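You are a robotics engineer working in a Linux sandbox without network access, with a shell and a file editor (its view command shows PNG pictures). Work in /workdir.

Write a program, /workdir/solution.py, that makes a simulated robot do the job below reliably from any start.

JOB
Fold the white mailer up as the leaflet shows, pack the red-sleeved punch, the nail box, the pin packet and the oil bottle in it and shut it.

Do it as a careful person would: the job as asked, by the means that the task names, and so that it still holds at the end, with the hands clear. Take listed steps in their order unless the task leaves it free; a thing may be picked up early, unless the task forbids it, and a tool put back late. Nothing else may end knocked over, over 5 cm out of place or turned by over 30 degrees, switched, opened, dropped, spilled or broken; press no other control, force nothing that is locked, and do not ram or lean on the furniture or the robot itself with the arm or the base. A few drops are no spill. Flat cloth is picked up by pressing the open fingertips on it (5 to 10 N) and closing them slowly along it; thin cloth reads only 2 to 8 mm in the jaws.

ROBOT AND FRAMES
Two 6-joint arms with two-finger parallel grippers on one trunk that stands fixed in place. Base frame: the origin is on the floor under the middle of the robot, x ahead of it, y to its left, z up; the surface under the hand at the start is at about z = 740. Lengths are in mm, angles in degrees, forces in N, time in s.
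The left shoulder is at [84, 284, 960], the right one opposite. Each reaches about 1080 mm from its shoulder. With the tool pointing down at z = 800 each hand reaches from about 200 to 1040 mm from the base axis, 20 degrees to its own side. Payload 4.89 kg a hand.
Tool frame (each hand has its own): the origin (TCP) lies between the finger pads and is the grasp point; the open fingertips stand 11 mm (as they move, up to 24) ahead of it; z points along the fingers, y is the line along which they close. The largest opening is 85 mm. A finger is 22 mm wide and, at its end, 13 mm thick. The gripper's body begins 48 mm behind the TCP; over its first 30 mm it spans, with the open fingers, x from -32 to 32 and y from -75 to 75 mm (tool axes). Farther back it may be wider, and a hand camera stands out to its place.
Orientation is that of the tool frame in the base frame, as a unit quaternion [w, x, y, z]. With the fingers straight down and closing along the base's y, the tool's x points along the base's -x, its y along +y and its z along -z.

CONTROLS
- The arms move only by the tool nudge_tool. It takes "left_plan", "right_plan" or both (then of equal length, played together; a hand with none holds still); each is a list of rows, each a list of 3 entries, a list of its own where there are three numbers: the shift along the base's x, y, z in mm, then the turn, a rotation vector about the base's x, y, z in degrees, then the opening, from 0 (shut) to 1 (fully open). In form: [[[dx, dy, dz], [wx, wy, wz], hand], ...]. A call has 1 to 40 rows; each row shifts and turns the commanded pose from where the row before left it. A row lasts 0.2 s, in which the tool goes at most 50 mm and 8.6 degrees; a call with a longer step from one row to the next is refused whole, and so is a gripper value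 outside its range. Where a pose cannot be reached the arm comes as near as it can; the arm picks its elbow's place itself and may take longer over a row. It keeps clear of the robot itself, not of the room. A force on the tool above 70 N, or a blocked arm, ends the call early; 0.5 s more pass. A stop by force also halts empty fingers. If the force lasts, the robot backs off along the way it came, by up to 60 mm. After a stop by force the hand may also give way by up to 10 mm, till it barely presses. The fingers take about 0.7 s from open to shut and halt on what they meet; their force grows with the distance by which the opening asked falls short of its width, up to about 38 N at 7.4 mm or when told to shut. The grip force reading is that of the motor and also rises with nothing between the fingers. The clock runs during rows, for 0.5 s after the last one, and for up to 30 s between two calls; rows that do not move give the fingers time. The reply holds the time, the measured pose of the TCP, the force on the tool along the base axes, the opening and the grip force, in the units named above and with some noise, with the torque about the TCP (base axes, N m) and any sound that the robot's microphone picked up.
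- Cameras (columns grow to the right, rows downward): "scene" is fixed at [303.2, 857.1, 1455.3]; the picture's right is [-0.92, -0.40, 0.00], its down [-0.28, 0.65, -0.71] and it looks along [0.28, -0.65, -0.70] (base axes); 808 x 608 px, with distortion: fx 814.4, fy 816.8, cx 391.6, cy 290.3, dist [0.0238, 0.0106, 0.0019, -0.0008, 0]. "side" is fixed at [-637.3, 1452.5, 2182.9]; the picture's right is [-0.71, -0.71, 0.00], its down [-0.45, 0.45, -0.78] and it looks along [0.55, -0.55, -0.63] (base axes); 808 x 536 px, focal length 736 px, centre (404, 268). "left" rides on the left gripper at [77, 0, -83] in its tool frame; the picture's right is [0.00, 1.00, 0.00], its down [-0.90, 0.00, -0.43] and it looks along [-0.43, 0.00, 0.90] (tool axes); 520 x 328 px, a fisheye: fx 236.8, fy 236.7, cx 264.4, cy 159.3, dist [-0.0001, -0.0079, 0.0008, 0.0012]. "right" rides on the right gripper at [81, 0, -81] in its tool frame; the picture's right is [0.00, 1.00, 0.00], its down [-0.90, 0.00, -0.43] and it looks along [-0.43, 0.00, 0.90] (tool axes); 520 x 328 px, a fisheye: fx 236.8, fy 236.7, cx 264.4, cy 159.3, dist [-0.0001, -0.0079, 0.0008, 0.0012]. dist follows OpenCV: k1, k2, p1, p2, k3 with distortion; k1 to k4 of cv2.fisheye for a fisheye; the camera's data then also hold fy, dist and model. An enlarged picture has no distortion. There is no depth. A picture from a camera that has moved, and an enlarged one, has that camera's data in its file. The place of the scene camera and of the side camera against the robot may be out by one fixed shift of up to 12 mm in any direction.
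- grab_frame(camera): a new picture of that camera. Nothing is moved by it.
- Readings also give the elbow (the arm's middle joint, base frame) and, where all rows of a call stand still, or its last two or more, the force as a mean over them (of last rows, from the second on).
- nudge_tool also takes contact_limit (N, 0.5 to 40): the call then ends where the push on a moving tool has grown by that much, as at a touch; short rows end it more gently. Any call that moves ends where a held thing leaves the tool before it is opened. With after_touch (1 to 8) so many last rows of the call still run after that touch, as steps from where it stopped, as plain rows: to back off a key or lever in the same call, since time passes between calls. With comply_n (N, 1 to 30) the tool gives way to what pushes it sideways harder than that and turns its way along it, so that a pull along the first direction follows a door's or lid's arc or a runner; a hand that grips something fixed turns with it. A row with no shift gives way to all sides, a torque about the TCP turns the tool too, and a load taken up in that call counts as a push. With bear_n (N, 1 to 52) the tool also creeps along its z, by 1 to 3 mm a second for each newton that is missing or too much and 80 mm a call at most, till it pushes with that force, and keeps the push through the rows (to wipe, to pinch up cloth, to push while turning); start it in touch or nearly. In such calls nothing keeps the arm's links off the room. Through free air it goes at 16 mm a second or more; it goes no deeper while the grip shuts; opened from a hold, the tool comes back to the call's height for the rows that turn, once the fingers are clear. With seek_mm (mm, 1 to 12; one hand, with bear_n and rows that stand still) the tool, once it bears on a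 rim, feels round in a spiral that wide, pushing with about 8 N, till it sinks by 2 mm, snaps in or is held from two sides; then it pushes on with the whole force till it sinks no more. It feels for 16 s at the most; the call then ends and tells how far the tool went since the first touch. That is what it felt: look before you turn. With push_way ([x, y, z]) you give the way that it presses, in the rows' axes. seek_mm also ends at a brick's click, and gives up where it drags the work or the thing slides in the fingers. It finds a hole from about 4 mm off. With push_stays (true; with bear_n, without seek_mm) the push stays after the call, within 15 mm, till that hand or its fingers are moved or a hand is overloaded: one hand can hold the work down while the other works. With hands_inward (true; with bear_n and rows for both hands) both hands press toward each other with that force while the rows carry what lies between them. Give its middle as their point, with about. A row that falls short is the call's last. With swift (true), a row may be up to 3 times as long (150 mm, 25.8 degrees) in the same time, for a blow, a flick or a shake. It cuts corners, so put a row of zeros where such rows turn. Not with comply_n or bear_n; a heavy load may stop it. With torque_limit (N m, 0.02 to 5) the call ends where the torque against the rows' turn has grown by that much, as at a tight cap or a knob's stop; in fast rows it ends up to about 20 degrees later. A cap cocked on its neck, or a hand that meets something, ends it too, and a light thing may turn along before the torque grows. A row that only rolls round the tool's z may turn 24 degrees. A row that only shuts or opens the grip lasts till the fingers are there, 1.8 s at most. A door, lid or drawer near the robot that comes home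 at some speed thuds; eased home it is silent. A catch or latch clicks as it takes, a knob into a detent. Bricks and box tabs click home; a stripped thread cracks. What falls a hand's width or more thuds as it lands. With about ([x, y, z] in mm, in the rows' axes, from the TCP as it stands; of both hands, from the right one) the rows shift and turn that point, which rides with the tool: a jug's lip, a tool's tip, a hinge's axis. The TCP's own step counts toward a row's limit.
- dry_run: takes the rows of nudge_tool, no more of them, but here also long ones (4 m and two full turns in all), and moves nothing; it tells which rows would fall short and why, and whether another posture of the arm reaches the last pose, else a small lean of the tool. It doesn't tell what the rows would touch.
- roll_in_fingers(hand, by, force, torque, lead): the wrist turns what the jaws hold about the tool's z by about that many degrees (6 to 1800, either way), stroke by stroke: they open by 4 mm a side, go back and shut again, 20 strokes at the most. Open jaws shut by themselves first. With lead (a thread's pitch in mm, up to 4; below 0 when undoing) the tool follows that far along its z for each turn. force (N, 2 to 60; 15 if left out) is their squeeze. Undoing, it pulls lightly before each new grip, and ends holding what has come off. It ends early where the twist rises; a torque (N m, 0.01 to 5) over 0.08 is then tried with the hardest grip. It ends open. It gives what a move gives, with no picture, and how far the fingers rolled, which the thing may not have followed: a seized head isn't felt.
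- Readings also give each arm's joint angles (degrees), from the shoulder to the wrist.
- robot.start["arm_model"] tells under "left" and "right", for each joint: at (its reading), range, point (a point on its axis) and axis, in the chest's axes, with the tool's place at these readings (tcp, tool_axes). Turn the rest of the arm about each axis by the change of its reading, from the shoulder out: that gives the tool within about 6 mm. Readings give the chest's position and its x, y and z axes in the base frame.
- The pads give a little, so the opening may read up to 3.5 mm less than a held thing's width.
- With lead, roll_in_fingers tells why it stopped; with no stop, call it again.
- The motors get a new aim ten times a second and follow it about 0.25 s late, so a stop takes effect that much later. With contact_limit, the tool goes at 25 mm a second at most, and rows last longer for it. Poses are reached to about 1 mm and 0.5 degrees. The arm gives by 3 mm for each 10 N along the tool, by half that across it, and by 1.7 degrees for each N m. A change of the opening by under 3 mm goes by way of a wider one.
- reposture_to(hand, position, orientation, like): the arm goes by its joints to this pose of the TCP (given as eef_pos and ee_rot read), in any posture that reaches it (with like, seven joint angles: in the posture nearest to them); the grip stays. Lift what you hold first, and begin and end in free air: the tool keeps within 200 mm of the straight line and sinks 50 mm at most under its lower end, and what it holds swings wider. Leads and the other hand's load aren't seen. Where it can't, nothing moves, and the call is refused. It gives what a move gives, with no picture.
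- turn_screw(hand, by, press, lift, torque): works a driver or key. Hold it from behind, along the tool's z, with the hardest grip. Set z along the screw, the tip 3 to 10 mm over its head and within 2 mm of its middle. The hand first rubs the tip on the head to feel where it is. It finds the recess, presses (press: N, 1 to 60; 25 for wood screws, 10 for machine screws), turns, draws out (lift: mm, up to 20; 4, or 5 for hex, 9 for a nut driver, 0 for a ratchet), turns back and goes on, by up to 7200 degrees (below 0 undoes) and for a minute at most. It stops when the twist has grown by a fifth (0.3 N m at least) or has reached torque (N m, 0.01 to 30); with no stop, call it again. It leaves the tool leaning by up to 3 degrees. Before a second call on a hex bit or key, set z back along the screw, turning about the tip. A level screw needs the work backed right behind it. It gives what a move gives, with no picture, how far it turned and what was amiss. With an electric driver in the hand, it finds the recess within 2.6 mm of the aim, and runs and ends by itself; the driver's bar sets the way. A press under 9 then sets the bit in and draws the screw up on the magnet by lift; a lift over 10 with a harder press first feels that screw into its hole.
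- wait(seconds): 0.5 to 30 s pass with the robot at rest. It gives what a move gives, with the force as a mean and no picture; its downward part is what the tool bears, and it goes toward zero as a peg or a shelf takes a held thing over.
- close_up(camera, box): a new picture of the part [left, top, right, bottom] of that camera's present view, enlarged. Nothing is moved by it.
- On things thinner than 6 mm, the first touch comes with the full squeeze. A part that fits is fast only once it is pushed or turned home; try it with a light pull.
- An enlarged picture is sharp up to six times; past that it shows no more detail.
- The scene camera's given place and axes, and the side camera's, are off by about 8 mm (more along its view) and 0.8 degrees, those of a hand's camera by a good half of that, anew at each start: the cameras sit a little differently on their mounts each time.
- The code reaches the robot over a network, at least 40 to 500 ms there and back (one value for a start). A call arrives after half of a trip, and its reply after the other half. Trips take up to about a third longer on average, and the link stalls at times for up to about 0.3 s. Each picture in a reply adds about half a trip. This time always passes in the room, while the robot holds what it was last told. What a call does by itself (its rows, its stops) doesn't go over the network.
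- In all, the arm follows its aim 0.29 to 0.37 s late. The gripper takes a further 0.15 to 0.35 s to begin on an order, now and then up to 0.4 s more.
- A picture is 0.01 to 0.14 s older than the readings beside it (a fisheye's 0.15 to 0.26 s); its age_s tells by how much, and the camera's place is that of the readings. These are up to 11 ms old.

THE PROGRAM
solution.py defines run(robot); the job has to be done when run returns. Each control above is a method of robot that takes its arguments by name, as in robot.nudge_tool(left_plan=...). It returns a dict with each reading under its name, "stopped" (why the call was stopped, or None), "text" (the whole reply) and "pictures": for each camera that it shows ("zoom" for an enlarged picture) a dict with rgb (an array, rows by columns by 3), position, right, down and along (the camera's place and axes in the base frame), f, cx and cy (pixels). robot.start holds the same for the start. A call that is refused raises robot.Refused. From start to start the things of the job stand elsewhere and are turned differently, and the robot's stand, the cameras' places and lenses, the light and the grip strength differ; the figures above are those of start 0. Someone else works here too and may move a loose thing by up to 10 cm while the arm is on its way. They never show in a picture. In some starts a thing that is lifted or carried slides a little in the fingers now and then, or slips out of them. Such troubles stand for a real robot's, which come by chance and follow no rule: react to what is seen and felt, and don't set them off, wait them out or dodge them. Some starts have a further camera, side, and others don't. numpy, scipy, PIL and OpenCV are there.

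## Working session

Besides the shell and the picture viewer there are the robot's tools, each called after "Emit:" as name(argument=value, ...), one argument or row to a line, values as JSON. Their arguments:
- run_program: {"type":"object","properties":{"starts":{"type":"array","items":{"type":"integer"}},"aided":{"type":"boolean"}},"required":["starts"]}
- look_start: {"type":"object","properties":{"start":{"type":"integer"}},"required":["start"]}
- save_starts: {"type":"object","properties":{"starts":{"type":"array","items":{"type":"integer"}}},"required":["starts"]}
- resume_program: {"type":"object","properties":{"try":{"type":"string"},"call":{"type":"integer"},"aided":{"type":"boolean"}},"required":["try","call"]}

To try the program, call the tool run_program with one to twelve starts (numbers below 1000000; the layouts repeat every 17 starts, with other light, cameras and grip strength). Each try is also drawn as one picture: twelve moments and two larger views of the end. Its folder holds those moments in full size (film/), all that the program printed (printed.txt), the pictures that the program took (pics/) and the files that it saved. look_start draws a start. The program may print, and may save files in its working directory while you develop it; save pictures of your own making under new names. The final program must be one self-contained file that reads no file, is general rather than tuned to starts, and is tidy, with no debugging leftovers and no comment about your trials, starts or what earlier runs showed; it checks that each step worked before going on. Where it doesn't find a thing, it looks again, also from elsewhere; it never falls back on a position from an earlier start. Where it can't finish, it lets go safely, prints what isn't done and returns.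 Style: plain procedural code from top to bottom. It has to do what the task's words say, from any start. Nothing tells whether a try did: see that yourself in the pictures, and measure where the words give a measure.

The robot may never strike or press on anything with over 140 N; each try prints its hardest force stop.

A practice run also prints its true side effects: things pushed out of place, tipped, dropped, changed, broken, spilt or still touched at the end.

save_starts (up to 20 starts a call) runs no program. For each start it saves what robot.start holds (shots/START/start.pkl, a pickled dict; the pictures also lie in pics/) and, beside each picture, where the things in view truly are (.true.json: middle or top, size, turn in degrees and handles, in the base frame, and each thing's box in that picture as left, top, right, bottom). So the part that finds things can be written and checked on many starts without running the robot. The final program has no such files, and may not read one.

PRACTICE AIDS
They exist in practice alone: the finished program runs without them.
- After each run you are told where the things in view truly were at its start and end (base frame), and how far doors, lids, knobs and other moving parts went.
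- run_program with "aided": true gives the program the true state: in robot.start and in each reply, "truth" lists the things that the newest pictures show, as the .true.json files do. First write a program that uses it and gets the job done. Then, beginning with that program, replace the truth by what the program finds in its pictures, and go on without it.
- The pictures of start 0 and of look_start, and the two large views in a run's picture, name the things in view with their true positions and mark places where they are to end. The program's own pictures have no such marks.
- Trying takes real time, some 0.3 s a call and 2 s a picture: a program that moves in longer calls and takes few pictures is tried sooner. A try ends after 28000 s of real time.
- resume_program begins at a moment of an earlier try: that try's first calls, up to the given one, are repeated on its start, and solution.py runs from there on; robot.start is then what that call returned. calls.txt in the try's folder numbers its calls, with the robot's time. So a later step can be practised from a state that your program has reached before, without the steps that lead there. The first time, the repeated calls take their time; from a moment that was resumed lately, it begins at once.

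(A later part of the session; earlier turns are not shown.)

```bash
cd /workdir && cat e/f1.py && cat e/f2.py && cat e/r1.py
```

```text
def side(s):
    S['s']=s; return ('left','right')[::s]
def lean(deg,toward,cam=None):
    t=unit(A(*toward)); z=-(t*sd(deg)+A(0,0,cd(deg)))
    return tool(t if cam is None else cam,z)
def AT(p,R,g=0,ox=0,oy=0,n=1):
    """fingertip point (ox,oy across the tool) at p; mirrored by S['s']; g in mm"""
    m=A(S['s'],1,1); g=g/85
    p=A(*p)-ox*R[:,0]-oy*R[:,1]
    return TP(p*m,tool(R[:,0]*m,R[:,2]*m),g,n)
def UP(h,d,n=1): return (S[h][0]+A(0,0,d),None,None,n)
def bear(h,n,rows=6,g=None):
    r=go(**{h:[(None,None,None if g is None else g/85,rows)]},bear_n=n,push_stays=True,push_way=[0,0,-1]); sync(h); return r
def wid(h): return S['r'][h+'_width']
def st(tag,h,*names):
    m=S['T']['white mailer']; f=lambda v,d=0:','.join(f'{x:.{d}f}' for x in v)
    print(f"{S['n']} {tag} {h[0]} tip {f(here(h))} w{wid(h)} F {f(S['B'].T@force(h),1)} oF {f(S['B'].T@force(HANDS[h=='left']))}",ang(*names),'M',f(L(m['centre'])),int(m['yaw']),m['tilt'])
def via(h,w,z=1000):
    a=S[h][0].copy(); a[2]=max(a[2],z); b=w[0].copy(); b[2]=max(b[2],z)
    return [(a,None,None),(b,w[1],w[2]),w]
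def slot_pinch(h):
    R=lean(45,(-1,0,0),(1,0,0)); kw=dict(bear_n=5,push_stays=True,push_way=[0,0,-1])
    go(**{h:via(h,AT((103,0,50),R,48,-11),900)+[AT((103,0,7),R,48,-11,n=3),STILL(2)]})
    bear(h,5,6); p=S[h][0].copy(); d=S['B'][:,0]*S['s']
    go(**{h:[(p-6*d,None,None,4),(p,None,None,4),(None,None,26/85,8),STILL(4)]},**kw); sync(h); st('pinch',h)
    if wid(h)<33: raise Abort
    return R
def place(x,y):
    H,P=side(S['s']); setframe(); R=slot_pinch(H)
    go(**{H:[UP(H,45,4)]})
    setframe((x,y),-90)
    go(**{H:[AT((101,0,45),R,26,-11)]},step=20,turn=4)
    return R
QB=lean(48,(cd(22),sd(22),0),(0,0,1))
def back(a,out=0): return AT(A(72,59+195*cd(a)+8*sd(a),195*sd(a)-14*cd(a))+out*A(cd(22),sd(22),0),QB,0,11)
def first_bends(R):
    H,P=side(S['s']); FW='front wall'; N=('back wall','lid','tuck flap')
    Q=lean(35,(0,-1,0))
    def front(a):
        e=A(85,-59-60*cd(a)-1.5*sd(a),1.5+60*sd(a)-1.5*cd(a))
        d=Q[:,2] if a<55 else A(0,cd(a),-sd(a))
        return AT(e+10*d,Q,0,-11)
    go(**{P:via(P,AT((85,-150,25),Q,0,-11),900)+[front(24)]}); st('under',P,FW)
    if wid(H)<33: raise Abort
    go(**{H:[AT((101,0,3),R,26,-11,n=8),STILL(1)]}); bear(H,15,4); st('down',H,FW)
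    go(**{P:[front(a) for a in range(28,73,4)]+[STILL(1)]}); st('f72',P,FW)
    go(**{P:[front(a) for a in range(64,23,-8)]+[AT((85,-135,35),Q,0,-11),AT((100,-130,110),lean(15,(0,-1,0)),0,-11)]}); st('rel',P,FW)
    go(**{H:[AT((101,0,55),R,26,-11,n=5)]})
    go(**{P:[AT((230,-100,130),DOWN,0,-11),AT((200,250,130),QB,0,11),back(10,60),back(10)]}); st('under',P,*N)
    go(**{H:[AT((101,0,3),R,26,-11,n=8),STILL(1)]}); bear(H,15,4); st('down',H,*N)
    go(**{P:[back(a) for a in range(14,79,4)]+[STILL(1)]}); st('b78',P,*N); snap()
    go(**{P:[back(a) for a in range(70,25,-6)]+[back(25,70)]}); st('rel',P,*N)
    go(**{H:[(None,None,48/85,3),UP(H,60,2)]}); st('off',H,FW,*N)
def overbend():
    H,P=side(S['s']); FW='front wall'; N=('back wall','lid','tuck flap'); setframe()
    R=lean(12,(-1,0,0))
    go(**{H:via(H,AT((-205,0,40),R,85,11),930)+[AT((-205,0,7),R,85,11,n=3),STILL(2)]}); bear(H,30,8); st('hold',H)
    go(**{P:[back(25,70),back(25)]+[back(a) for a in range(30,91,5)]}); st('b90',P,*N)
    def over(a,r,t=0,u=70): return AT((u,59+r*cd(a)+1.5*sd(a),1.5+r*sd(a)-1.5*cd(a)),lean(t,(cd(22),sd(22),0),(-1,0,0)),0,0,-8)
    go(**{P:[over(a,195,48*max(0,130-a)/40) for a in range(95,136,5)]})
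    def wall(a,r,u=-30): return AT((u,59+r*cd(a)+1.5*sd(a),1.5+r*sd(a)-1.5*cd(a)),lean(25,(0,1,0),(-1,0,0)),0,0,8)
    go(**{P:[wall(133,190,60),wall(131,60),wall(140,50),wall(147,50),STILL(30)]},step=25); st('b147',P,*N); snap()
    go(**{P:[wall(131,60),wall(125,190,60)]+[over(a,200) for a in range(120,89,-10)]+[over(70,220),over(80,290)]},step=25); st('rel',P,*N)
    def front(a,u=-70):
        r=60 if a<90 else 48
        e=A(u,-59-r*cd(a)-1.5*sd(a),1.5+r*sd(a)-1.5*cd(a))-A(0,0,12 if a<90 else 0)
        return AT(e,DOWN,0,-11)
    go(**{P:[AT((0,-140,290),DOWN,0,-11),AT((-70,-140,20),DOWN,0,-11),front(30)]}); st('at',P,FW)
    go(**{P:[front(a) for a in range(35,121,5)]+[STILL(1)]}); st('f120',P,FW)
    go(**{P:[front(a) for a in range(125,151,5)]+[STILL(34)]}); st('f150',P,FW)
    go(**{P:[front(a) for a in range(143,59,-10)]+[AT((0,-100,150),DOWN,0,-11)]}); st('rel',P,FW,*N)
    go(**{H:[UP(H,6),UP(H,120)]}); snap(); st('end',H,FW,*N)

def nm(n): return ('left ','','right ')[S['s']+1]+n
def wall_pinch(H,u=-55):
    R=lean(8,(-1,0,0))
    go(**{H:via(H,AT((u,-62,85),R,40),900)+[AT((u,-61,30),R,40,n=3),AT((u,-59.5,9),R,12,11,n=4),AT((u,-59,6),R,0,11,n=4),STILL(1)]}); bear(H,20,5); st('wp',H,'front wall')
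def let_go(H,g=30):
    go(**{H:[UP(H,3),(None,None,g/85,3),UP(H,110,3)]})
def ears(P):
    N=(nm('front ear'),nm('back ear'),'front wall','back wall')
    def front(a,z=24):
        r=45 if a<=90 else 38; k=np.clip((90-a)/10,-1,1)
        return AT((104.8+r*cd(a)+1.5*sd(a)+13,-59+r*sd(a)-1.5*cd(a)-11*k-(8 if 80<a<100 else 0),z),DOWN)
    go(**{P:via(P,front(-20,90),900)+[front(-20)]+[front(a) for a in range(-10,61,10)]}); st('fe60',P,*N)
    go(**{P:[front(a) for a in range(70,146,10)]+[front(148),STILL(25)]}); st('fe',P,*N)
    go(**{P:[front(a) for a in range(140,59,-20)]+[front(50,110)]}); st('rel',P,*N)
    def back(a,z=24):
        b=min(a+15,90); R=lean(30-b/9,(cd(b),-sd(b),0)); r=46 if a<=90 else 38; k=np.clip((90-a)/10,-1,1)
        c=A(104.8+r*cd(a)+1.5*sd(a),61.5-r*sd(a)+1.5*cd(a),z)+13*A(sd(b),cd(b),0)-(11*k+(8 if 80<a<100 else 0))*A(cd(b),-sd(b),0)
        return AT(c,R)
    go(**{P:[AT((215,0,110),lean(20,(1,0,0))),AT((215,95,60),lean(30,(1,0,0))),AT((155,95,24),lean(30,(1,0,0)))]+[back(a) for a in range(0,61,10)]}); st('be60',P,*N)
    go(**{P:[back(a) for a in range(70,141,10)]+[back(150),STILL(25)]}); st('be',P,*N); snap((0,0,40),150)
    go(**{P:[back(a) for a in range(140,59,-20)]+[AT((175,15,40),lean(20,(0,-1,0))),AT((200,0,130),DOWN)]}); st('rel',P,*N)
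def lift_side(H,P,up=27):
    N=(nm('outer wall'),nm('wall top'),nm('inner wall'),nm('front ear'),nm('back ear'),'back wall')
    E=lambda u,z,t=55,n=1: AT((u,-15,z),lean(t,(1,0,0),(-1,0,1)),0,11,n=n)
    arc=lambda a: E(108.3+78*cd(a)+1.5*sd(a),1.5+78*sd(a)-1.5*cd(a),np.interp(a,(60,90),(55,40)))
    sync(H); p,R,g=S[H]; p=meas(H)[0]
    go(**{H:[(p+A(0,0,up),rot(S['B'][:,1],-7*S['s'])@R,g,5)],P:via(P,E(255,21),860)}); st('lift',H,*N)
    go(**{P:[E(210,21)]}); st('under',P,*N)
    go(**{H:[(p,R,g,6),STILL(1)]}); bear(H,20,5); st('down',H,*N)
    go(**{P:[E(202,48,55,5),E(185,50,55,4)]+[arc(a) for a in range(42,67,4)]}); st('66',P,*N)
    go(**{P:[arc(a) for a in range(70,91,5)]+[STILL(10)]}); st('90',P,*N)
    if S['T'].get(N[0],{'now':90})['now']<30: raise Abort
    go(**{P:[E(160,75,40),E(240,85,30),AT((245,-15,90),tool((-1,-1,0))),AT((245,0,80),DOWN)]}); st('turn',P,*N)
def ear_hold(H):
    N=('back wall',)
    R=lambda t: lean(t,(0,-1,0))
    go(**{H:via(H,AT((-114,15,100),R(10),46),880)+[AT((-114,30,16),R(8),46,n=4),AT((-105.5,30,16),R(8),0,n=6),STILL(3)]}); st('ear',H,*N)
    go(**{H:[AT((-105.5,27,8),R(18),0,n=4)]}); bear(H,20,6); st('ear',H,*N)
def roll(P):
    N=(nm('outer wall'),nm('wall top'),nm('inner wall'),nm('front ear'),nm('back ear'),'back wall')
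    F=lambda u,z,g=0,n=1: AT((u,0,z),DOWN,g,0,g/2+13,n)
    go(**{P:[F(200,66),F(160,80,n=4),F(130,92,n=3),F(110,96,n=3)]}); st('90',P,*N)
    go(**{P:[F(105-(33+b/12)*sd(b)+3*cd(b),64+33*cd(b)+2*sd(b),min(38,b)) for b in range(0,91,10)]+[STILL(2)]}); st('top',P,*N); snap((0,0,40),150)
    G=lambda u,z,o=113,n=1: AT(((u+o)/2,0,z),DOWN,o-u,n=n)
    go(**{P:[G(100-47*sd(t),62-47*cd(t),113) for t in range(75,24,-5)]+[G(82,17,112),STILL(2)]}); st('dn',P,*N)
    go(**{P:[G(90,20.5,110,4),G(96,22.5,110,4),G(100,24,110,4),G(105,24,105,5),STILL(2)]}); st('shut',P,*N)
    go(**{P:[G(105,20,105,2),G(90,20,120,3),G(90,85,120,2)]}); st('rel',P,*N)
    seat(P)
def seat(P):
    N=(nm('outer wall'),nm('wall top'),nm('inner wall'),'back wall')
    go(**{P:[AT((103,0,85),DOWN,0,n=3),AT((103,0,70),DOWN,0,n=2),STILL(1)]})
    for n in (10,20): bear(P,n,6); st('seat',P,*N)
    go(**{P:[UP(P,30,2)]}); st('rel',P,*N)
def side_hold(H):
    R=lean(10,(0,-1,0))
    go(**{H:via(H,AT((-105,-15,85),R,34),850)+[AT((-105,0,20),R,34,n=3),AT((-105,0,20),R,0,n=4),STILL(2)]}); bear(H,20,5); st('sh',H,'back wall')
def park(h,g=0):
    s=1 if h=='right' else -1
    go(**{h:[(np.r_[S[h][0][:2],max(S[h][0][2],870)],None,None),TP((s*230,-70,150),DOWN,g/85)]})
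def carry(H,x,y):
    sync(H); p,R,g=S[H]; p=meas(H)[0]; q=L(p); Q=S['B'].T@R
    setframe((x,y),-90)
    go(**{H:[(p+A(0,0,8),R,g,2),(W(q)+A(0,0,8),S['B']@Q,g,3),(W(q),None,g,2),STILL(1)]},step=20); bear(H,20,4)
def WT(p,R,g,n=1): return (np.asarray(p,float)-R[:,2]*tiplen(g/85),R,g/85,n)
def tr(n): t=S['T'][n]; return f"{n[:4]} {np.round(L(t['centre'])).astype(int).tolist()} {t['yaw']} {t['tilt']}"
def pack_punch():
    side(1); h='right'; t=S['T']['red-sleeved punch']; c=A(*t['centre']); a=A(cd(t['yaw']),sd(t['yaw']),0)*PS
    g=c+a*9; g[2]=755; x=a if a@A(0,-1,0)+a@A(-.5,0,0)>0 else -a; R=tool(x)
    go(**{h:via(h,WT(g+A(0,0,50),R,50),900)+[WT(g,R,50,3),WT(g,R,22,3),(None,None,0,3),STILL(1)]}); st('grip',h); w=wid(h)
    go(**{h:[UP(h,150,4)]}); print(tr('red-sleeved punch'),force(h))
    R=tool((1,0,0)); u=9*(a@x)
    P=lambda z,g=w,n=1,v=-20: AT((u,v,z),R,g,n=n)
    z=lambda k:(k[0],k[1],0,k[3])
    go(**{h:[z(P(130)),z(P(30,n=4)),z(P(17,n=3)),STILL(1)]}); st('in',h,'lid','back wall','front wall'); print(tr('red-sleeved punch'))
    go(**{h:[P(17,w+7,3),P(40,w+7,3),P(130,w+7,2)]}); print(tr('red-sleeved punch')); park(h); print(tr('red-sleeved punch'))
def pack(n,w,u,v,slide=0,off=0):
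    side(1); h='left'; t=S['T'][n]; c=A(*t['centre']); a=A(cd(t['yaw']),sd(t['yaw']),0); c=c-a*off
    x=a if a[0]<0 else -a; R=lean(18,x); c[2]=740+8
    go(**{h:via(h,WT(c+A(0,0,50),R,w+24),900)+[WT(c,R,w+24,3),WT(c,R,w-2,3),(None,None,0,3),STILL(1)]}); st('grip',h)
    go(**{h:[UP(h,140,4)]}); R=lean(18,(0,-1,0)); v=v+off*(a@x)
    P=lambda u,z,g=w,n=1: AT((u,v,z),R,g,n=n)
    z=lambda k:(k[0],k[1],0,k[3])
    go(**{h:[z(P(u,130)),z(P(u,30,n=4)),z(P(u,13,n=3)),z(P(u+slide,12.5,n=4)),STILL(1)]}); st('in',h,'lid','back wall'); print(tr(n))
    go(**{h:[P(u+slide,12.5,w+6,3),P(u+slide,40,w+6,3),P(u+slide,130,w+6,2)]}); print(tr(n),tr('red-sleeved punch'))
PS=1
def lidp(f,s,w=0): return A(0,61,62.5)+s*A(0,-sd(f),cd(f))+w*A(0,-cd(f),-sd(f))
def wings():
    N=('lid','left lid wing','right lid wing','back wall')
    def both(f,a,g,back=0,n=1):
        out={}
        for s,h in ((1,'right'),(-1,'left')):
            side(s); d=lidp(f,1)-lidp(f,0); e=A(cd(a),0,0)+sd(a)*(lidp(f,0,1)-lidp(f,0))
            R=tool(e,-(d*cd(12)+e*sd(12)))
            out[h]=AT(lidp(f,76)+A(96.8,0,0)+26*e-back*R[:,2],R,g,n=n)
        return out
    def G(ws,**k): go(left=[w['left'] for w in ws],right=[w['right'] for w in ws],**k)
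    b=both(0,0,30,60); go(left=via('left',b['left'],980),right=via('right',b['right'],980))
    G([both(0,0,30,0,3),both(0,0,0,0,4),both(0,0,0,0,2)]); st('pinch','left',*N); st('pinch','right'); snap((0,0,80),200)
    G([both(0,a,0) for a in range(6,97,6)]); st('96','left',*N); snap((0,0,80),200)
    G([both(f,95,0) for f in range(4,37,4)]); st('36','left',*N); snap((0,0,80),200)
    G([both(f,92,0) for f in range(40,57,4)]+[both(56,92,0,0,10)]); st('56','left',*N); snap((0,0,80),200)
    G([both(56,90,24,0,3),both(50,90,24,70,3)]); st('rel','left',*N,'tuck flap'); snap((0,0,80),200)
    b=both(20,60,24,110); G([b]); side(1); park('left'); park('right'); st('park','left',*N,'tuck flap'); snap((0,0,80),200)
def main():
    setframe(); look()
    pack_punch(); pack('nail box',42,-44,19); pack('pin packet',36,14,24,-24); pack('oil bottle',32,50,19,0,9); park('left'); look('scene'); snap((0,0,40),150)
    setframe(); wings()
```

```bash
cd /workdir && cat v/layouts.txt
```

```text
0 L [689.7, 396.4, 1002.4] R [608.6, -108.8, 995.4] chest [-0.9, -0.5, 960.5] [ 303.2  857.1 1455.3]
     white mailer [538.0, 71.0, 741.0] [216.0, 118.0, 3.0] -113.0
     white mailer inside [542.0, 69.0, 743.0] [172.0, 91.0] -113.0
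     red-sleeved punch [611.0, -285.0, 762.0] [150.0, 32.0, 32.0] 160.0
     punch rest [610.0, -286.0, 745.0] [170.0, 48.0, 10.0] 160.0
     nail box [792.0, 189.0, 751.0] [70.0, 42.0, 22.0] 33.0
     pin packet [483.0, 318.0, 749.0] [55.0, 36.0, 18.0] -45.0
     oil bottle [539.0, 434.0, 749.0] [72.0, 32.0, 18.0] -44.0
     leaflet [796.0, 475.0, 873.0] [420.0, 193.0, 265.0] -84.0
     others []
1 L [594.7, 387.1, 1079.8] R [547.2, -124.1, 1035.8] chest [-0.2, 1.0, 959.4] [  66.1  823.7 1440.8]
     white mailer [602.0, 94.0, 746.0] [216.0, 118.0, 3.0] -121.0
     white mailer inside [606.0, 92.0, 748.0] [172.0, 91.0] -121.0
     red-sleeved punch [618.0, -274.0, 762.0] [150.0, 32.0, 32.0] -29.0
     punch rest [619.0, -273.0, 745.0] [170.0, 48.0, 10.0] -29.0
     nail box [431.0, 204.0, 751.0] [70.0, 42.0, 22.0] 145.0
     pin packet [575.0, 490.0, 749.0] [55.0, 36.0, 18.0] -137.0
     oil bottle [489.0, 351.0, 749.0] [72.0, 32.0, 18.0] 92.0
     leaflet [780.0, 513.0, 873.0] [420.0, 193.0, 265.0] -92.0
     others []
2 L [567.6, 302.7, 1032.2] R [668.6, -233.0, 1039.5] chest [-0.1, 0.3, 959.4] [ 276.6 -423.  1686.1]
     white mailer [568.0, -81.0, 741.0] [216.0, 118.0, 3.0] -38.0
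     white mailer inside [571.0, -78.0, 743.0] [172.0, 91.0] -38.0
     red-sleeved punch [537.0, -304.0, 762.0] [150.0, 32.0, 32.0] -52.0
     punch rest [538.0, -304.0, 745.0] [170.0, 48.0, 10.0] -52.0
     nail box [597.0, 319.0, 751.0] [70.0, 42.0, 22.0] 25.0
     pin packet [578.0, 204.0, 749.0] [55.0, 36.0, 18.0] -97.0
     oil bottle [486.0, 246.0, 749.0] [72.0, 32.0, 18.0] -30.0
     leaflet [817.0, 471.0, 873.0] [420.0, 193.0, 265.0] -88.0
     others []
3 L [650.3, 371.1, 991.6] R [569.4, -233.3, 1020.4] chest [-0.8, 0.1, 959.6] [  76.3  695.3 1435.6]
     white mailer [609.0, -106.0, 741.0] [216.0, 118.0, 3.0] 57.0
     white mailer inside [606.0, -104.0, 743.0] [172.0, 91.0] 57.0
     red-sleeved punch [500.0, -408.0, 762.0] [150.0, 32.0, 32.0] 121.0
     punch rest [499.0, -409.0, 745.0] [170.0, 48.0, 10.0] 121.0
     nail box [612.0, 369.0, 751.0] [70.0, 42.0, 22.0] -141.0
     pin packet [507.0, 263.0, 749.0] [55.0, 36.0, 18.0] -53.0
     oil bottle [622.0, 265.0, 749.0] [72.0, 32.0, 18.0] -92.0
     leaflet [855.0, 369.0, 873.0] [420.0, 193.0, 265.0] -82.0
     others []
4 L [537.6, 265.3, 1011.0] R [516.5, -220.4, 1027.7] chest [-0.1, 0.9, 960.0] [ 797.   614.9 1668. ]
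     white mailer [575.0, -139.0, 741.0] [216.0, 118.0, 3.0] -86.0
     white mailer inside [579.0, -139.0, 743.0] [172.0, 91.0] -86.0
     red-sleeved punch [576.0, -459.0, 762.0] [150.0, 32.0, 32.0] -48.0
     nail box [560.0, 330.0, 751.0] [70.0, 42.0, 22.0] -100.0
     pin packet [723.0, 122.0, 749.0] [55.0, 36.0, 18.0] 125.0
     oil bottle [718.0, 273.0, 749.0] [72.0, 32.0, 18.0] 101.0
     others []
5 L [635.5, 397.3, 1012.1] R [529.6, -181.8, 1062.2] chest [-0.5, 0.2, 959.9] [ 194.2  803.2 1492.6]
     white mailer [765.0, -58.0, 741.0] [216.0, 118.0, 3.0] 18.0
     white mailer inside [764.0, -54.0, 743.0] [172.0, 91.0] 18.0
     red-sleeved punch [647.0, -373.0, 762.0] [150.0, 32.0, 32.0] -21.0
     punch rest [648.0, -372.0, 745.0] [170.0, 48.0, 10.0] -21.0
     nail box [509.0, 237.0, 751.0] [70.0, 42.0, 22.0] 95.0
     pin packet [745.0, 347.0, 749.0] [55.0, 36.0, 18.0] -129.0
     oil bottle [661.0, 384.0, 749.0] [72.0, 32.0, 18.0] 90.0
     leaflet [929.0, 444.0, 873.0] [420.0, 193.0, 265.0] -86.0
     others []
6 L [636.3, 460.0, 1005.1] R [620.9, -208.1, 992.2] chest [0.2, -1.1, 959.9] [ -43.7 1526.  1804.2]
     white mailer [721.0, 20.0, 741.0] [216.0, 118.0, 3.0] 53.0
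     white mailer inside [718.0, 23.0, 743.0] [172.0, 91.0] 53.0
     red-sleeved punch [632.0, -284.0, 762.0] [150.0, 32.0, 32.0] -137.0
     punch rest [633.0, -285.0, 745.0] [170.0, 48.0, 10.0] -137.0
     nail box [631.0, 357.0, 751.0] [70.0, 42.0, 22.0] -156.0
     pin packet [772.0, 376.0, 749.0] [55.0, 36.0, 18.0] 119.0
     oil bottle [528.0, 281.0, 749.0] [72.0, 32.0, 18.0] -168.0
     leaflet [939.0, 500.0, 873.0] [420.0, 193.0, 265.0] -90.0
     others []
7 L [668.8, 247.8, 1060.3] R [647.4, -332.5, 989.4] chest [0.7, 0.0, 958.6] [ 243.2  741.8 1452. ]
     white mailer [715.0, -142.0, 749.0] [216.0, 118.0, 3.0] -27.0
     white mailer inside [717.0, -138.0, 750.0] [172.0, 91.0] -27.0
     red-sleeved punch [681.0, -409.0, 762.0] [150.0, 32.0, 32.0] -45.0
     punch rest [682.0, -408.0, 745.0] [170.0, 48.0, 10.0] -45.0
     nail box [522.0, 158.0, 751.0] [70.0, 42.0, 22.0] 0.0
     pin packet [633.0, 157.0, 749.0] [55.0, 36.0, 18.0] -138.0
     oil bottle [448.0, 82.0, 749.0] [72.0, 32.0, 18.0] 87.0
     leaflet [858.0, 354.0, 873.0] [420.0, 193.0, 265.0] -87.0
     others []
8 L [550.9, 264.2, 976.4] R [652.4, -281.7, 1059.4] chest [-0.8, -0.1, 959.6] [ 165.  -615.1 1391.5]
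     white mailer [770.0, -105.0, 742.0] [216.0, 118.0, 3.0] -43.0
     white mailer inside [773.0, -102.0, 743.0] [172.0, 91.0] -43.0
     red-sleeved punch [691.0, -367.0, 762.0] [150.0, 32.0, 32.0] -76.0
     punch rest [692.0, -367.0, 745.0] [170.0, 48.0, 10.0] -76.0
     nail box [575.0, 330.0, 751.0] [70.0, 42.0, 22.0] 53.0
     pin packet [575.0, 185.0, 749.0] [55.0, 36.0, 18.0] 125.0
     oil bottle [680.0, 142.0, 749.0] [72.0, 32.0, 18.0] -89.0
     others []
9 L [663.0, 284.6, 1062.5] R [646.6, -232.5, 990.2] chest [0.3, 0.9, 960.1] [ 177.1  839.1 1415.7]
     white mailer [771.0, -9.0, 741.0] [216.0, 118.0, 3.0] 92.0
     white mailer inside [767.0, -9.0, 743.0] [172.0, 91.0] 92.0
     red-sleeved punch [738.0, -389.0, 762.0] [150.0, 32.0, 32.0] 136.0
     punch rest [737.0, -390.0, 745.0] [170.0, 48.0, 10.0] 136.0
     nail box [563.0, 348.0, 751.0] [70.0, 42.0, 22.0] 82.0
     pin packet [558.0, 196.0, 749.0] [55.0, 36.0, 18.0] -115.0
     oil bottle [663.0, 365.0, 749.0] [72.0, 32.0, 18.0] -120.0
     others []
10 L [550.4, 371.8, 1060.4] R [691.8, -243.7, 1006.0] chest [-0.5, -0.7, 959.3] [  83.1  683.5 1425.4]
     white mailer [650.0, -16.0, 743.0] [216.0, 118.0, 3.0] -44.0
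     white mailer inside [653.0, -13.0, 745.0] [172.0, 91.0] -44.0
     red-sleeved punch [500.0, -309.0, 762.0] [150.0, 32.0, 32.0] 8.0
     punch rest [500.0, -308.0, 745.0] [170.0, 48.0, 10.0] 8.0
     nail box [463.0, 291.0, 751.0] [70.0, 42.0, 22.0] 98.0
     pin packet [528.0, 397.0, 749.0] [55.0, 36.0, 18.0] -179.0
     oil bottle [644.0, 333.0, 749.0] [72.0, 32.0, 18.0] -32.0
     leaflet [844.0, 379.0, 873.0] [420.0, 193.0, 265.0] -91.0
     others []
11 L [644.5, 389.8, 973.3] R [521.7, -202.9, 1078.4] chest [-0.3, 0.2, 960.0] [   5.9  676.7 1490.6]
     white mailer [475.0, -44.0, 741.0] [216.0, 118.0, 3.0] -97.0
     white mailer inside [479.0, -44.0, 743.0] [172.0, 91.0] -97.0
     red-sleeved punch [605.0, -391.0, 762.0] [150.0, 32.0, 32.0] -13.0
     nail box [427.0, 222.0, 751.0] [70.0, 42.0, 22.0] -10.0
     pin packet [646.0, 170.0, 749.0] [55.0, 36.0, 18.0] -161.0
     oil bottle [475.0, 308.0, 749.0] [72.0, 32.0, 18.0] 102.0
     leaflet [830.0, 364.0, 873.0] [420.0, 193.0, 265.0] -89.0
     others ['blacked spacer tube']
12 L [663.3, 272.0, 1076.4] R [511.7, -231.0, 1078.6] chest [0.4, 0.5, 960.0] [ 852.6 -531.6 1672.4]
     white mailer [706.0, -139.0, 741.0] [216.0, 118.0, 3.0] 145.0
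     white mailer inside [704.0, -142.0, 743.0] [172.0, 91.0] 145.0
     red-sleeved punch [604.0, -452.0, 762.0] [150.0, 32.0, 32.0] -14.0
     nail box [468.0, 220.0, 751.0] [70.0, 42.0, 22.0] 148.0
     pin packet [640.0, 320.0, 749.0] [55.0, 36.0, 18.0] -161.0
     oil bottle [572.0, 220.0, 749.0] [72.0, 32.0, 18.0] -25.0
     leaflet [883.0, 281.0, 873.0] [420.0, 193.0, 265.0] -90.0
     others []
13 L [682.7, 422.6, 1039.6] R [546.1, -124.3, 983.4] chest [0.4, -0.4, 960.5] [ 893.3 -566.6 1524.2]
     white mailer [678.0, -26.0, 741.0] [216.0, 118.0, 3.0] -70.0
     white mailer inside [682.0, -25.0, 743.0] [172.0, 91.0] -70.0
     red-sleeved punch [560.0, -279.0, 762.0] [150.0, 32.0, 32.0] -135.0
     punch rest [560.0, -279.0, 745.0] [170.0, 48.0, 10.0] -135.0
     nail box [677.0, 343.0, 751.0] [70.0, 42.0, 22.0] 31.0
     pin packet [753.0, 247.0, 749.0] [55.0, 36.0, 18.0] 126.0
     oil bottle [860.0, 235.0, 749.0] [72.0, 32.0, 18.0] 138.0
     leaflet [934.0, 509.0, 873.0] [420.0, 193.0, 265.0] -91.0
     others []
14 L [618.5, 519.7, 1037.2] R [558.1, -60.6, 1071.8] chest [-0.1, 0.0, 960.4] [-159.2 1381.4 1959.3]
     white mailer [602.0, 27.0, 741.0] [216.0, 118.0, 3.0] -40.0
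     white mailer inside [604.0, 31.0, 743.0] [172.0, 91.0] -40.0
     red-sleeved punch [613.0, -372.0, 762.0] [150.0, 32.0, 32.0] -65.0
     nail box [410.0, 448.0, 751.0] [70.0, 42.0, 22.0] -79.0
     pin packet [527.0, 266.0, 749.0] [55.0, 36.0, 18.0] 161.0
     oil bottle [535.0, 406.0, 749.0] [72.0, 32.0, 18.0] 92.0
     leaflet [773.0, 508.0, 873.0] [420.0, 193.0, 265.0] -95.0
     others ['blacked spacer tube']
15 L [712.4, 241.4, 985.2] R [543.6, -301.3, 992.2] chest [0.6, -0.9, 960.2] [ 283.5  752.7 1498.4]
     white mailer [673.0, -43.0, 743.0] [216.0, 118.0, 3.0] -116.0
     white mailer inside [676.0, -45.0, 745.0] [172.0, 91.0] -116.0
     red-sleeved punch [755.0, -332.0, 762.0] [150.0, 32.0, 32.0] 172.0
     nail box [452.0, 122.0, 751.0] [70.0, 42.0, 22.0] -111.0
     pin packet [527.0, 29.0, 749.0] [55.0, 36.0, 18.0] 101.0
     oil bottle [641.0, 225.0, 749.0] [72.0, 32.0, 18.0] 2.0
     leaflet [861.0, 334.0, 873.0] [420.0, 193.0, 265.0] -89.0
     others []
16 L [605.7, 289.6, 1037.8] R [621.3, -243.5, 985.8] chest [0.9, 0.1, 959.7] [  59.6  936.2 1800.7]
     white mailer [506.0, -86.0, 741.0] [216.0, 118.0, 3.0] -67.0
     white mailer inside [509.0, -84.0, 743.0] [172.0, 91.0] -67.0
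     red-sleeved punch [573.0, -408.0, 762.0] [150.0, 32.0, 32.0] -114.0
     punch rest [574.0, -408.0, 745.0] [170.0, 48.0, 10.0] -114.0
     nail box [398.0, 194.0, 751.0] [70.0, 42.0, 22.0] -166.0
     pin packet [508.0, 255.0, 749.0] [55.0, 36.0, 18.0] 179.0
     oil bottle [634.0, 204.0, 749.0] [72.0, 32.0, 18.0] -35.0
     leaflet [839.0, 350.0, 873.0] [420.0, 193.0, 265.0] -90.0
     others []
```

View /workdir/v/leaf.png

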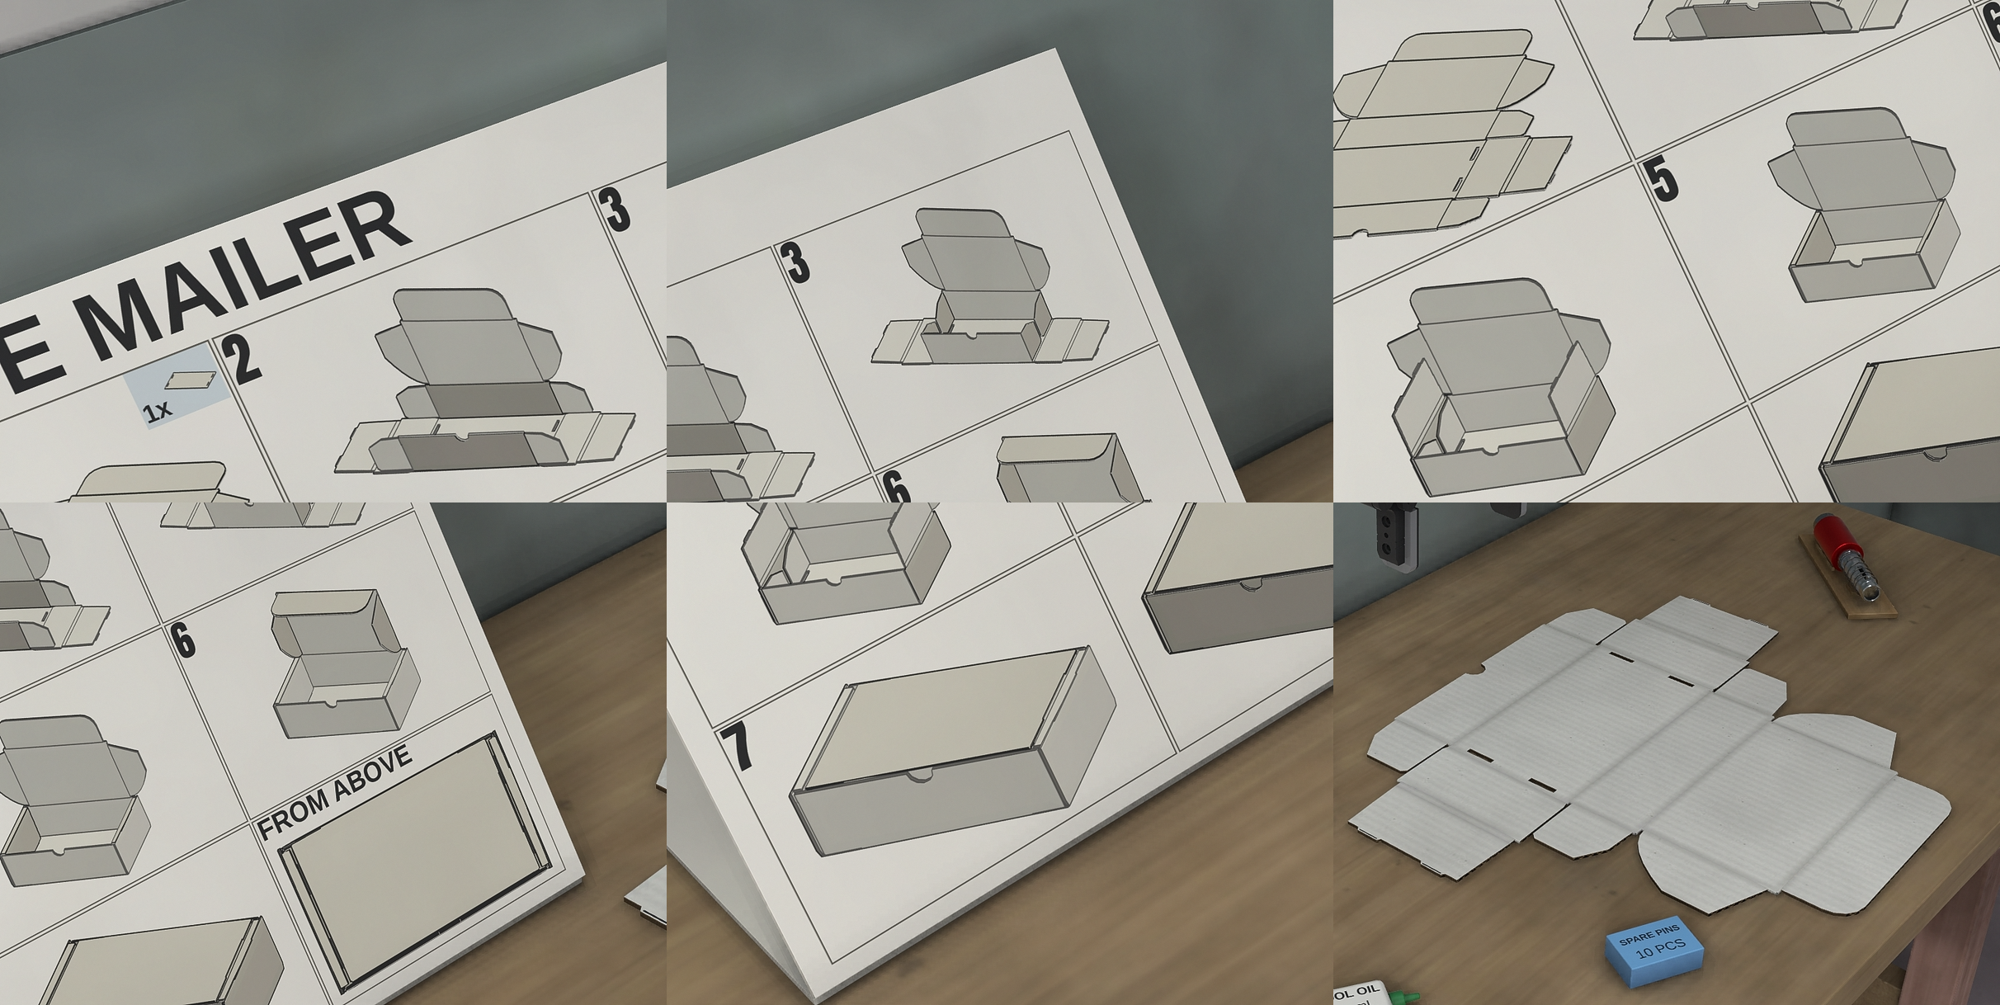

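```bash
cd /workdir && cat tools/mock.py tools/sheet.py tools/cam.py; ls runs | tail -5; cat runs/038*/log.txt | cut -c1-200 | tail -40
```

```text
"""usage: mock.py 'python statements' ; runs solution.py's functions against an IK-only robot"""
import sys,os,numpy as np,builtins
sys.path.insert(0,os.path.dirname(__file__)); import kin
from scipy.spatial.transform import Rotation as Rot
def segd(a,b,c,d):
    t=np.linspace(0,1,9)[:,None]; P=a+(b-a)*t; v=d-c
    s=np.clip((P-c)@v/(v@v),0,1)[:,None]; return np.linalg.norm(P-c-s*v,axis=1).min()
class Robot:
    class Refused(Exception): pass
    def __init__(s,x,y,yaw=-90):
        s.q={h:kin.q0(h) for h in ('left','right')}; s.P={h:list(kin.fk(h,s.q[h])[:2])+[1.] for h in s.q}; s.n=0; s.m=(x,y,yaw); s.start=s.reply(); s.w={}
    def reply(s):
        r=dict(t=s.n,text='',stopped=None,truth=[dict(name='white mailer',centre=[s.m[0],s.m[1],741],yaw=s.m[2],tilt=0)])
        for h,(p,R,g) in s.P.items():
            q=Rot.from_matrix(R).as_quat(); r[h+'_eef_pos']=p.copy(); r[h+'_ee_rot']=q[[3,0,1,2]]; r[h+'_width']=36.8 if abs(g*85-26)<.1 else g*85
            r[h+'_contact_force']=[0,0,0]; r[h+'_ft_torque']=[0,0,0]; r[h+'_grasp_force']=0; r[h+'_joint angles']=list(s.q[h])
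        return r
    def caps(s,h):
        p,R,P,Ax=kin.fk(h,s.q[h]); z=R[:,2]
        lat=Ax[3]*np.sign((P[4]-P[3])@Ax[3])
        return [('fore',P[2]+lat*120,P[3]+lat*0,45),('w1',P[3]-lat*30,P[4],45),('w2',P[4],P[5]-z*100,45),('w3',P[5]-z*140,p-z*110,42),
                ('lnk',p-z*75-R[:,1]*58,p-z*75+R[:,1]*58,24),('bod',p-z*70,p-z*110,36),('cam',p-z*85+R[:,0]*40,p-z*85+R[:,0]*80,24),('fin',p+z*15,p-z*50,12)]
    def warn(s,k,v,txt):
        k=(s.n,k)
        if k not in s.w or v>s.w[k][0]: s.w[k]=(v,txt)
    def nudge_tool(s,left_plan=None,right_plan=None,**kw):
        s.n+=1; f=sys._getframe(); names=[]
        while f: names.append(f'{f.f_code.co_name}:{f.f_lineno}'); f=f.f_back
        s.at=' '.join(n for n in names[1:4] if not n.startswith(('go:','<')))
        for i in range(len(left_plan or right_plan)):
            for h,pl in (('left',left_plan),('right',right_plan)):
                if not pl: continue
                d,w,g=pl[i]; p,R,_=s.P[h]; s.P[h]=[p+d,Rot.from_rotvec(np.radians(w)).as_matrix()@R,g]
                q,e=kin.ik(h,*s.P[h][:2],s.q[h]); s.q[h]=q; T=f'{s.at} {h} row {i} q={np.round(q).astype(int).tolist()}'
                if e>1.5: s.warn(h+'e',e,f'SHORT {e:.0f} '+T)
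                elif q[2]<18: s.warn(h+'s',-q[2],'stretch '+T)
                if q[2]>150: s.warn(h+'c',q[2],'curl '+T)
                if abs(q[4])<15 or abs(q[4])>160: s.warn(h+'w',1,'wrist '+T)
                for nm,a,b,r in s.caps(h):
                    lo=min(a[2],b[2])-r-740
                    if nm!='fin' and lo<8: s.warn(h+'t',-lo,f'low {nm} {lo:.0f} '+T)
            c=min((segd(a,b,c,d)-r-k,n,m) for n,a,b,r in s.caps('left') for m,c,d,k in s.caps('right'))
            if c[0]<15: s.warn('x',-c[0],f'near {c[0]:.0f} {c[1]}-{c[2]} {s.at} row {i}')
        return s.reply()
    def wait(s,**k): return s.reply()
if __name__=='__main__':
    src=open('solution.py').read()
    for code in sys.argv[2:]:
        G={}; exec(src,G); G['print']=lambda *a:None; G['snap']=G['look']=G['st']=lambda *a,**k:None
        x,y=map(float,code.split(',')[:2]); r=Robot(x,y); G['init'](r); G['X0'],G['Y0']=x,y; G['SG']=int(code.split(',')[2]); G['setframe'](); G['side'](G['SG'])
        exec(sys.argv[1],G); print('==',code,r.n,'calls')
        for k,v in r.w.items(): print('  ',k[0],v[1])
import sys,glob,os
from PIL import Image, ImageDraw
# sheet.py rundir pattern cols width [first last]
d=sys.argv[1]
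if not os.path.isdir(d): d=sorted(glob.glob(f'/workdir/runs/{d}*'))[-1]
fs=sorted(glob.glob(f'{d}/pics/*{sys.argv[2]}*.png')); cols=int(sys.argv[3]); w=int(sys.argv[4])
if len(sys.argv)>5: fs=[f for f in fs if int(sys.argv[5])<=int(os.path.basename(f).split('_')[0])<=int(sys.argv[6])]
ims=[Image.open(f) for f in fs]; h=int(w*ims[0].size[1]/ims[0].size[0])
W=Image.new('RGB',(cols*w,h*((len(ims)+cols-1)//cols)))
for j,(f,im) in enumerate(zip(fs,ims)):
    im=im.resize((w,h),Image.LANCZOS); ImageDraw.Draw(im).text((3,3),os.path.basename(f)[:-4],fill=(255,255,0)); W.paste(im,((j%cols)*w,(j//cols)*h))
W.save('/workdir/v/s.png'); print(d,len(fs),W.size)
import numpy as np, json, cv2, glob, pickle
from PIL import Image
def load(p):
    c=json.load(open(p.replace('.png','.json')))
    c={k:(np.array(v,float) if isinstance(v,list) else v) for k,v in c.items()}
    c['rgb']=np.array(Image.open(p).convert('RGB'))
    return c
def project(c,P):
    P=np.asarray(P,float); d=P-c['position']
    x=d@c['right']; y=d@c['down']; z=d@c['along']
    f=c['f']; fy=c.get('fy',f); m=c.get('model')
    if m=='fisheye':
        r=np.hypot(x,y)+1e-9; th=np.arctan2(r,z); k=c['dist']; t2=th*th
        td=th*(1+t2*(k[0]+t2*(k[1]+t2*(k[2]+t2*k[3]))))
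        a=x/r*td; b=y/r*td
    else:
        z=np.maximum(z,1e-3); a=x/z; b=y/z
        if 'dist' in c:
            k1,k2,p1,p2,k3=c['dist']; r2=np.minimum(a*a+b*b,2); s=1+r2*(k1+r2*(k2+r2*k3))
            a,b=a*s+2*p1*a*b+p2*(r2+2*a*a), b*s+p1*(r2+2*b*b)+2*p2*a*b
    return np.stack([a*f+c['cx'],b*fy+c['cy']],-1)
def rect(c,o,u,v,ur,vr,res):
    U,V=np.meshgrid(np.arange(ur[0],ur[1],res),np.arange(vr[1],vr[0],-res))
    P=np.array(o)+U[...,None]*np.array(u)+V[...,None]*np.array(v)
    q=project(c,P).astype(np.float32)
    return cv2.remap(c['rgb'],q[...,0],q[...,1],cv2.INTER_CUBIC)
def truth(i):
    T={}
    for f in glob.glob(f'/workdir/shots/{i}/pics/*.true.json'):
        for t in json.load(open(f))['things']: T[t['name']]=t
    return T
035_start13
036_start13
037_start13
038_start13
039_start13
2 sh l tip -106,0,21 w9.7 F -2.3,-5.7,20.1 oF -0,1,1 bw=87.9 M -1,-1,1 -91 0
5 lift l tip -102,-1,34 w9.7 F -0.2,-0.8,-0.3 oF 1,0,0 rwt=0.8 riw=0.6 bw=87.9 M 4,-2,29 -90 7
6 under r tip 214,-14,11 w0.0 F -0.6,-0.1,0.3 oF 1,-1,-1 row=0.1 rwt=0.8 riw=0.6 bw=87.9? M 4,-2,29 -90 7
8 down l tip -106,1,19 w9.7 F 2.1,-2.8,19.4 oF 0,0,0 row=9.4 rwt=4.7 riw=4.1 bw=87.9? M -0,-1,3 -90 1
9 66 r tip 149,-14,64 w0.0 F 0.8,-0.0,-0.2 oF -7,-1,18 row=61.6 rwt=4.6 riw=3.3 rfe=84.8 rbe=86.5 bw=87.9? M -3,0,2 -90 0
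10 90 r tip 119,-13,74 w0.0 F 1.1,-0.2,0.7 oF -5,-1,19 row=86.9 rwt=3.7 riw=2.8 rfe=89.1 rbe=89.2 bw=87.9? M -2,0,2 -90 0
11 turn r tip 244,1,80 w0.0 F -0.3,0.6,0.8 oF -5,-1,18 row=86.9? rwt=1.4 riw=1.4 rfe=89.1? rbe=89.2? bw=87.9 M -2,0,1 -90 0
12 90 r tip 121,4,95 w0.0 F -0.3,1.2,-0.1 oF -5,-1,18 row=87.0 rwt=3.7 riw=3.0 rfe=89.1? rbe=89.2 bw=87.9? M -2,0,2 -90 0
13 top r tip 96,1,68 w38.3 F 1.8,0.9,2.6 oF -4,0,19 row=90.4 rwt=72.0 riw=11.5 rfe=90.2 rbe=90.0 bw=87.9? M -2,0,1 -90 0
16 dn r tip 95,2,18 w30.1 F -0.9,-0.3,2.4 oF -3,-2,18 row=89.9 rwt=95.5 riw=61.6 rfe=89.5 rbe=89.6 bw=87.9? M -2,0,1 -90 0
17 shut r tip 104,1,24 w9.4 F 2.7,-0.2,-2.1 oF 1,-2,19 row=89.9 rwt=70.6 riw=109.5 rfe=89.6 rbe=89.6 bw=87.9? M 0,0,3 -90 1
18 rel r tip 105,2,87 w30.2 F -0.3,-0.2,0.0 oF 1,-1,18 row=89.7 rwt=75.4 riw=103.7 rfe=89.5 rbe=89.5 bw=87.9? M 0,0,2 -90 0
   TXT 20 heard: click, click
20 seat r tip 100,3,64 w0.2 F -0.9,-1.1,10.9 oF 1,-2,20 row=90.0 rwt=82.1 riw=97.2 bw=87.9? M 0,0,1 -90 0
21 seat r tip 99,3,64 w0.2 F 0.6,-5.7,21.1 oF 1,-1,20 row=90.4 rwt=91.7 riw=88.7 bw=87.9? M 0,0,1 -90 0
22 rel r tip 102,3,83 w0.2 F -1.2,0.4,0.1 oF 1,-0,19 row=89.5 rwt=90.6 riw=88.8 bw=87.9? M 0,0,2 -90 0
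25 end r tip 233,-72,147 w0.2 F 0.1,-0.8,0.1 oF 0,-1,-0 fw=85.2? bw=87.8? M -1,0,1 -90 0
```

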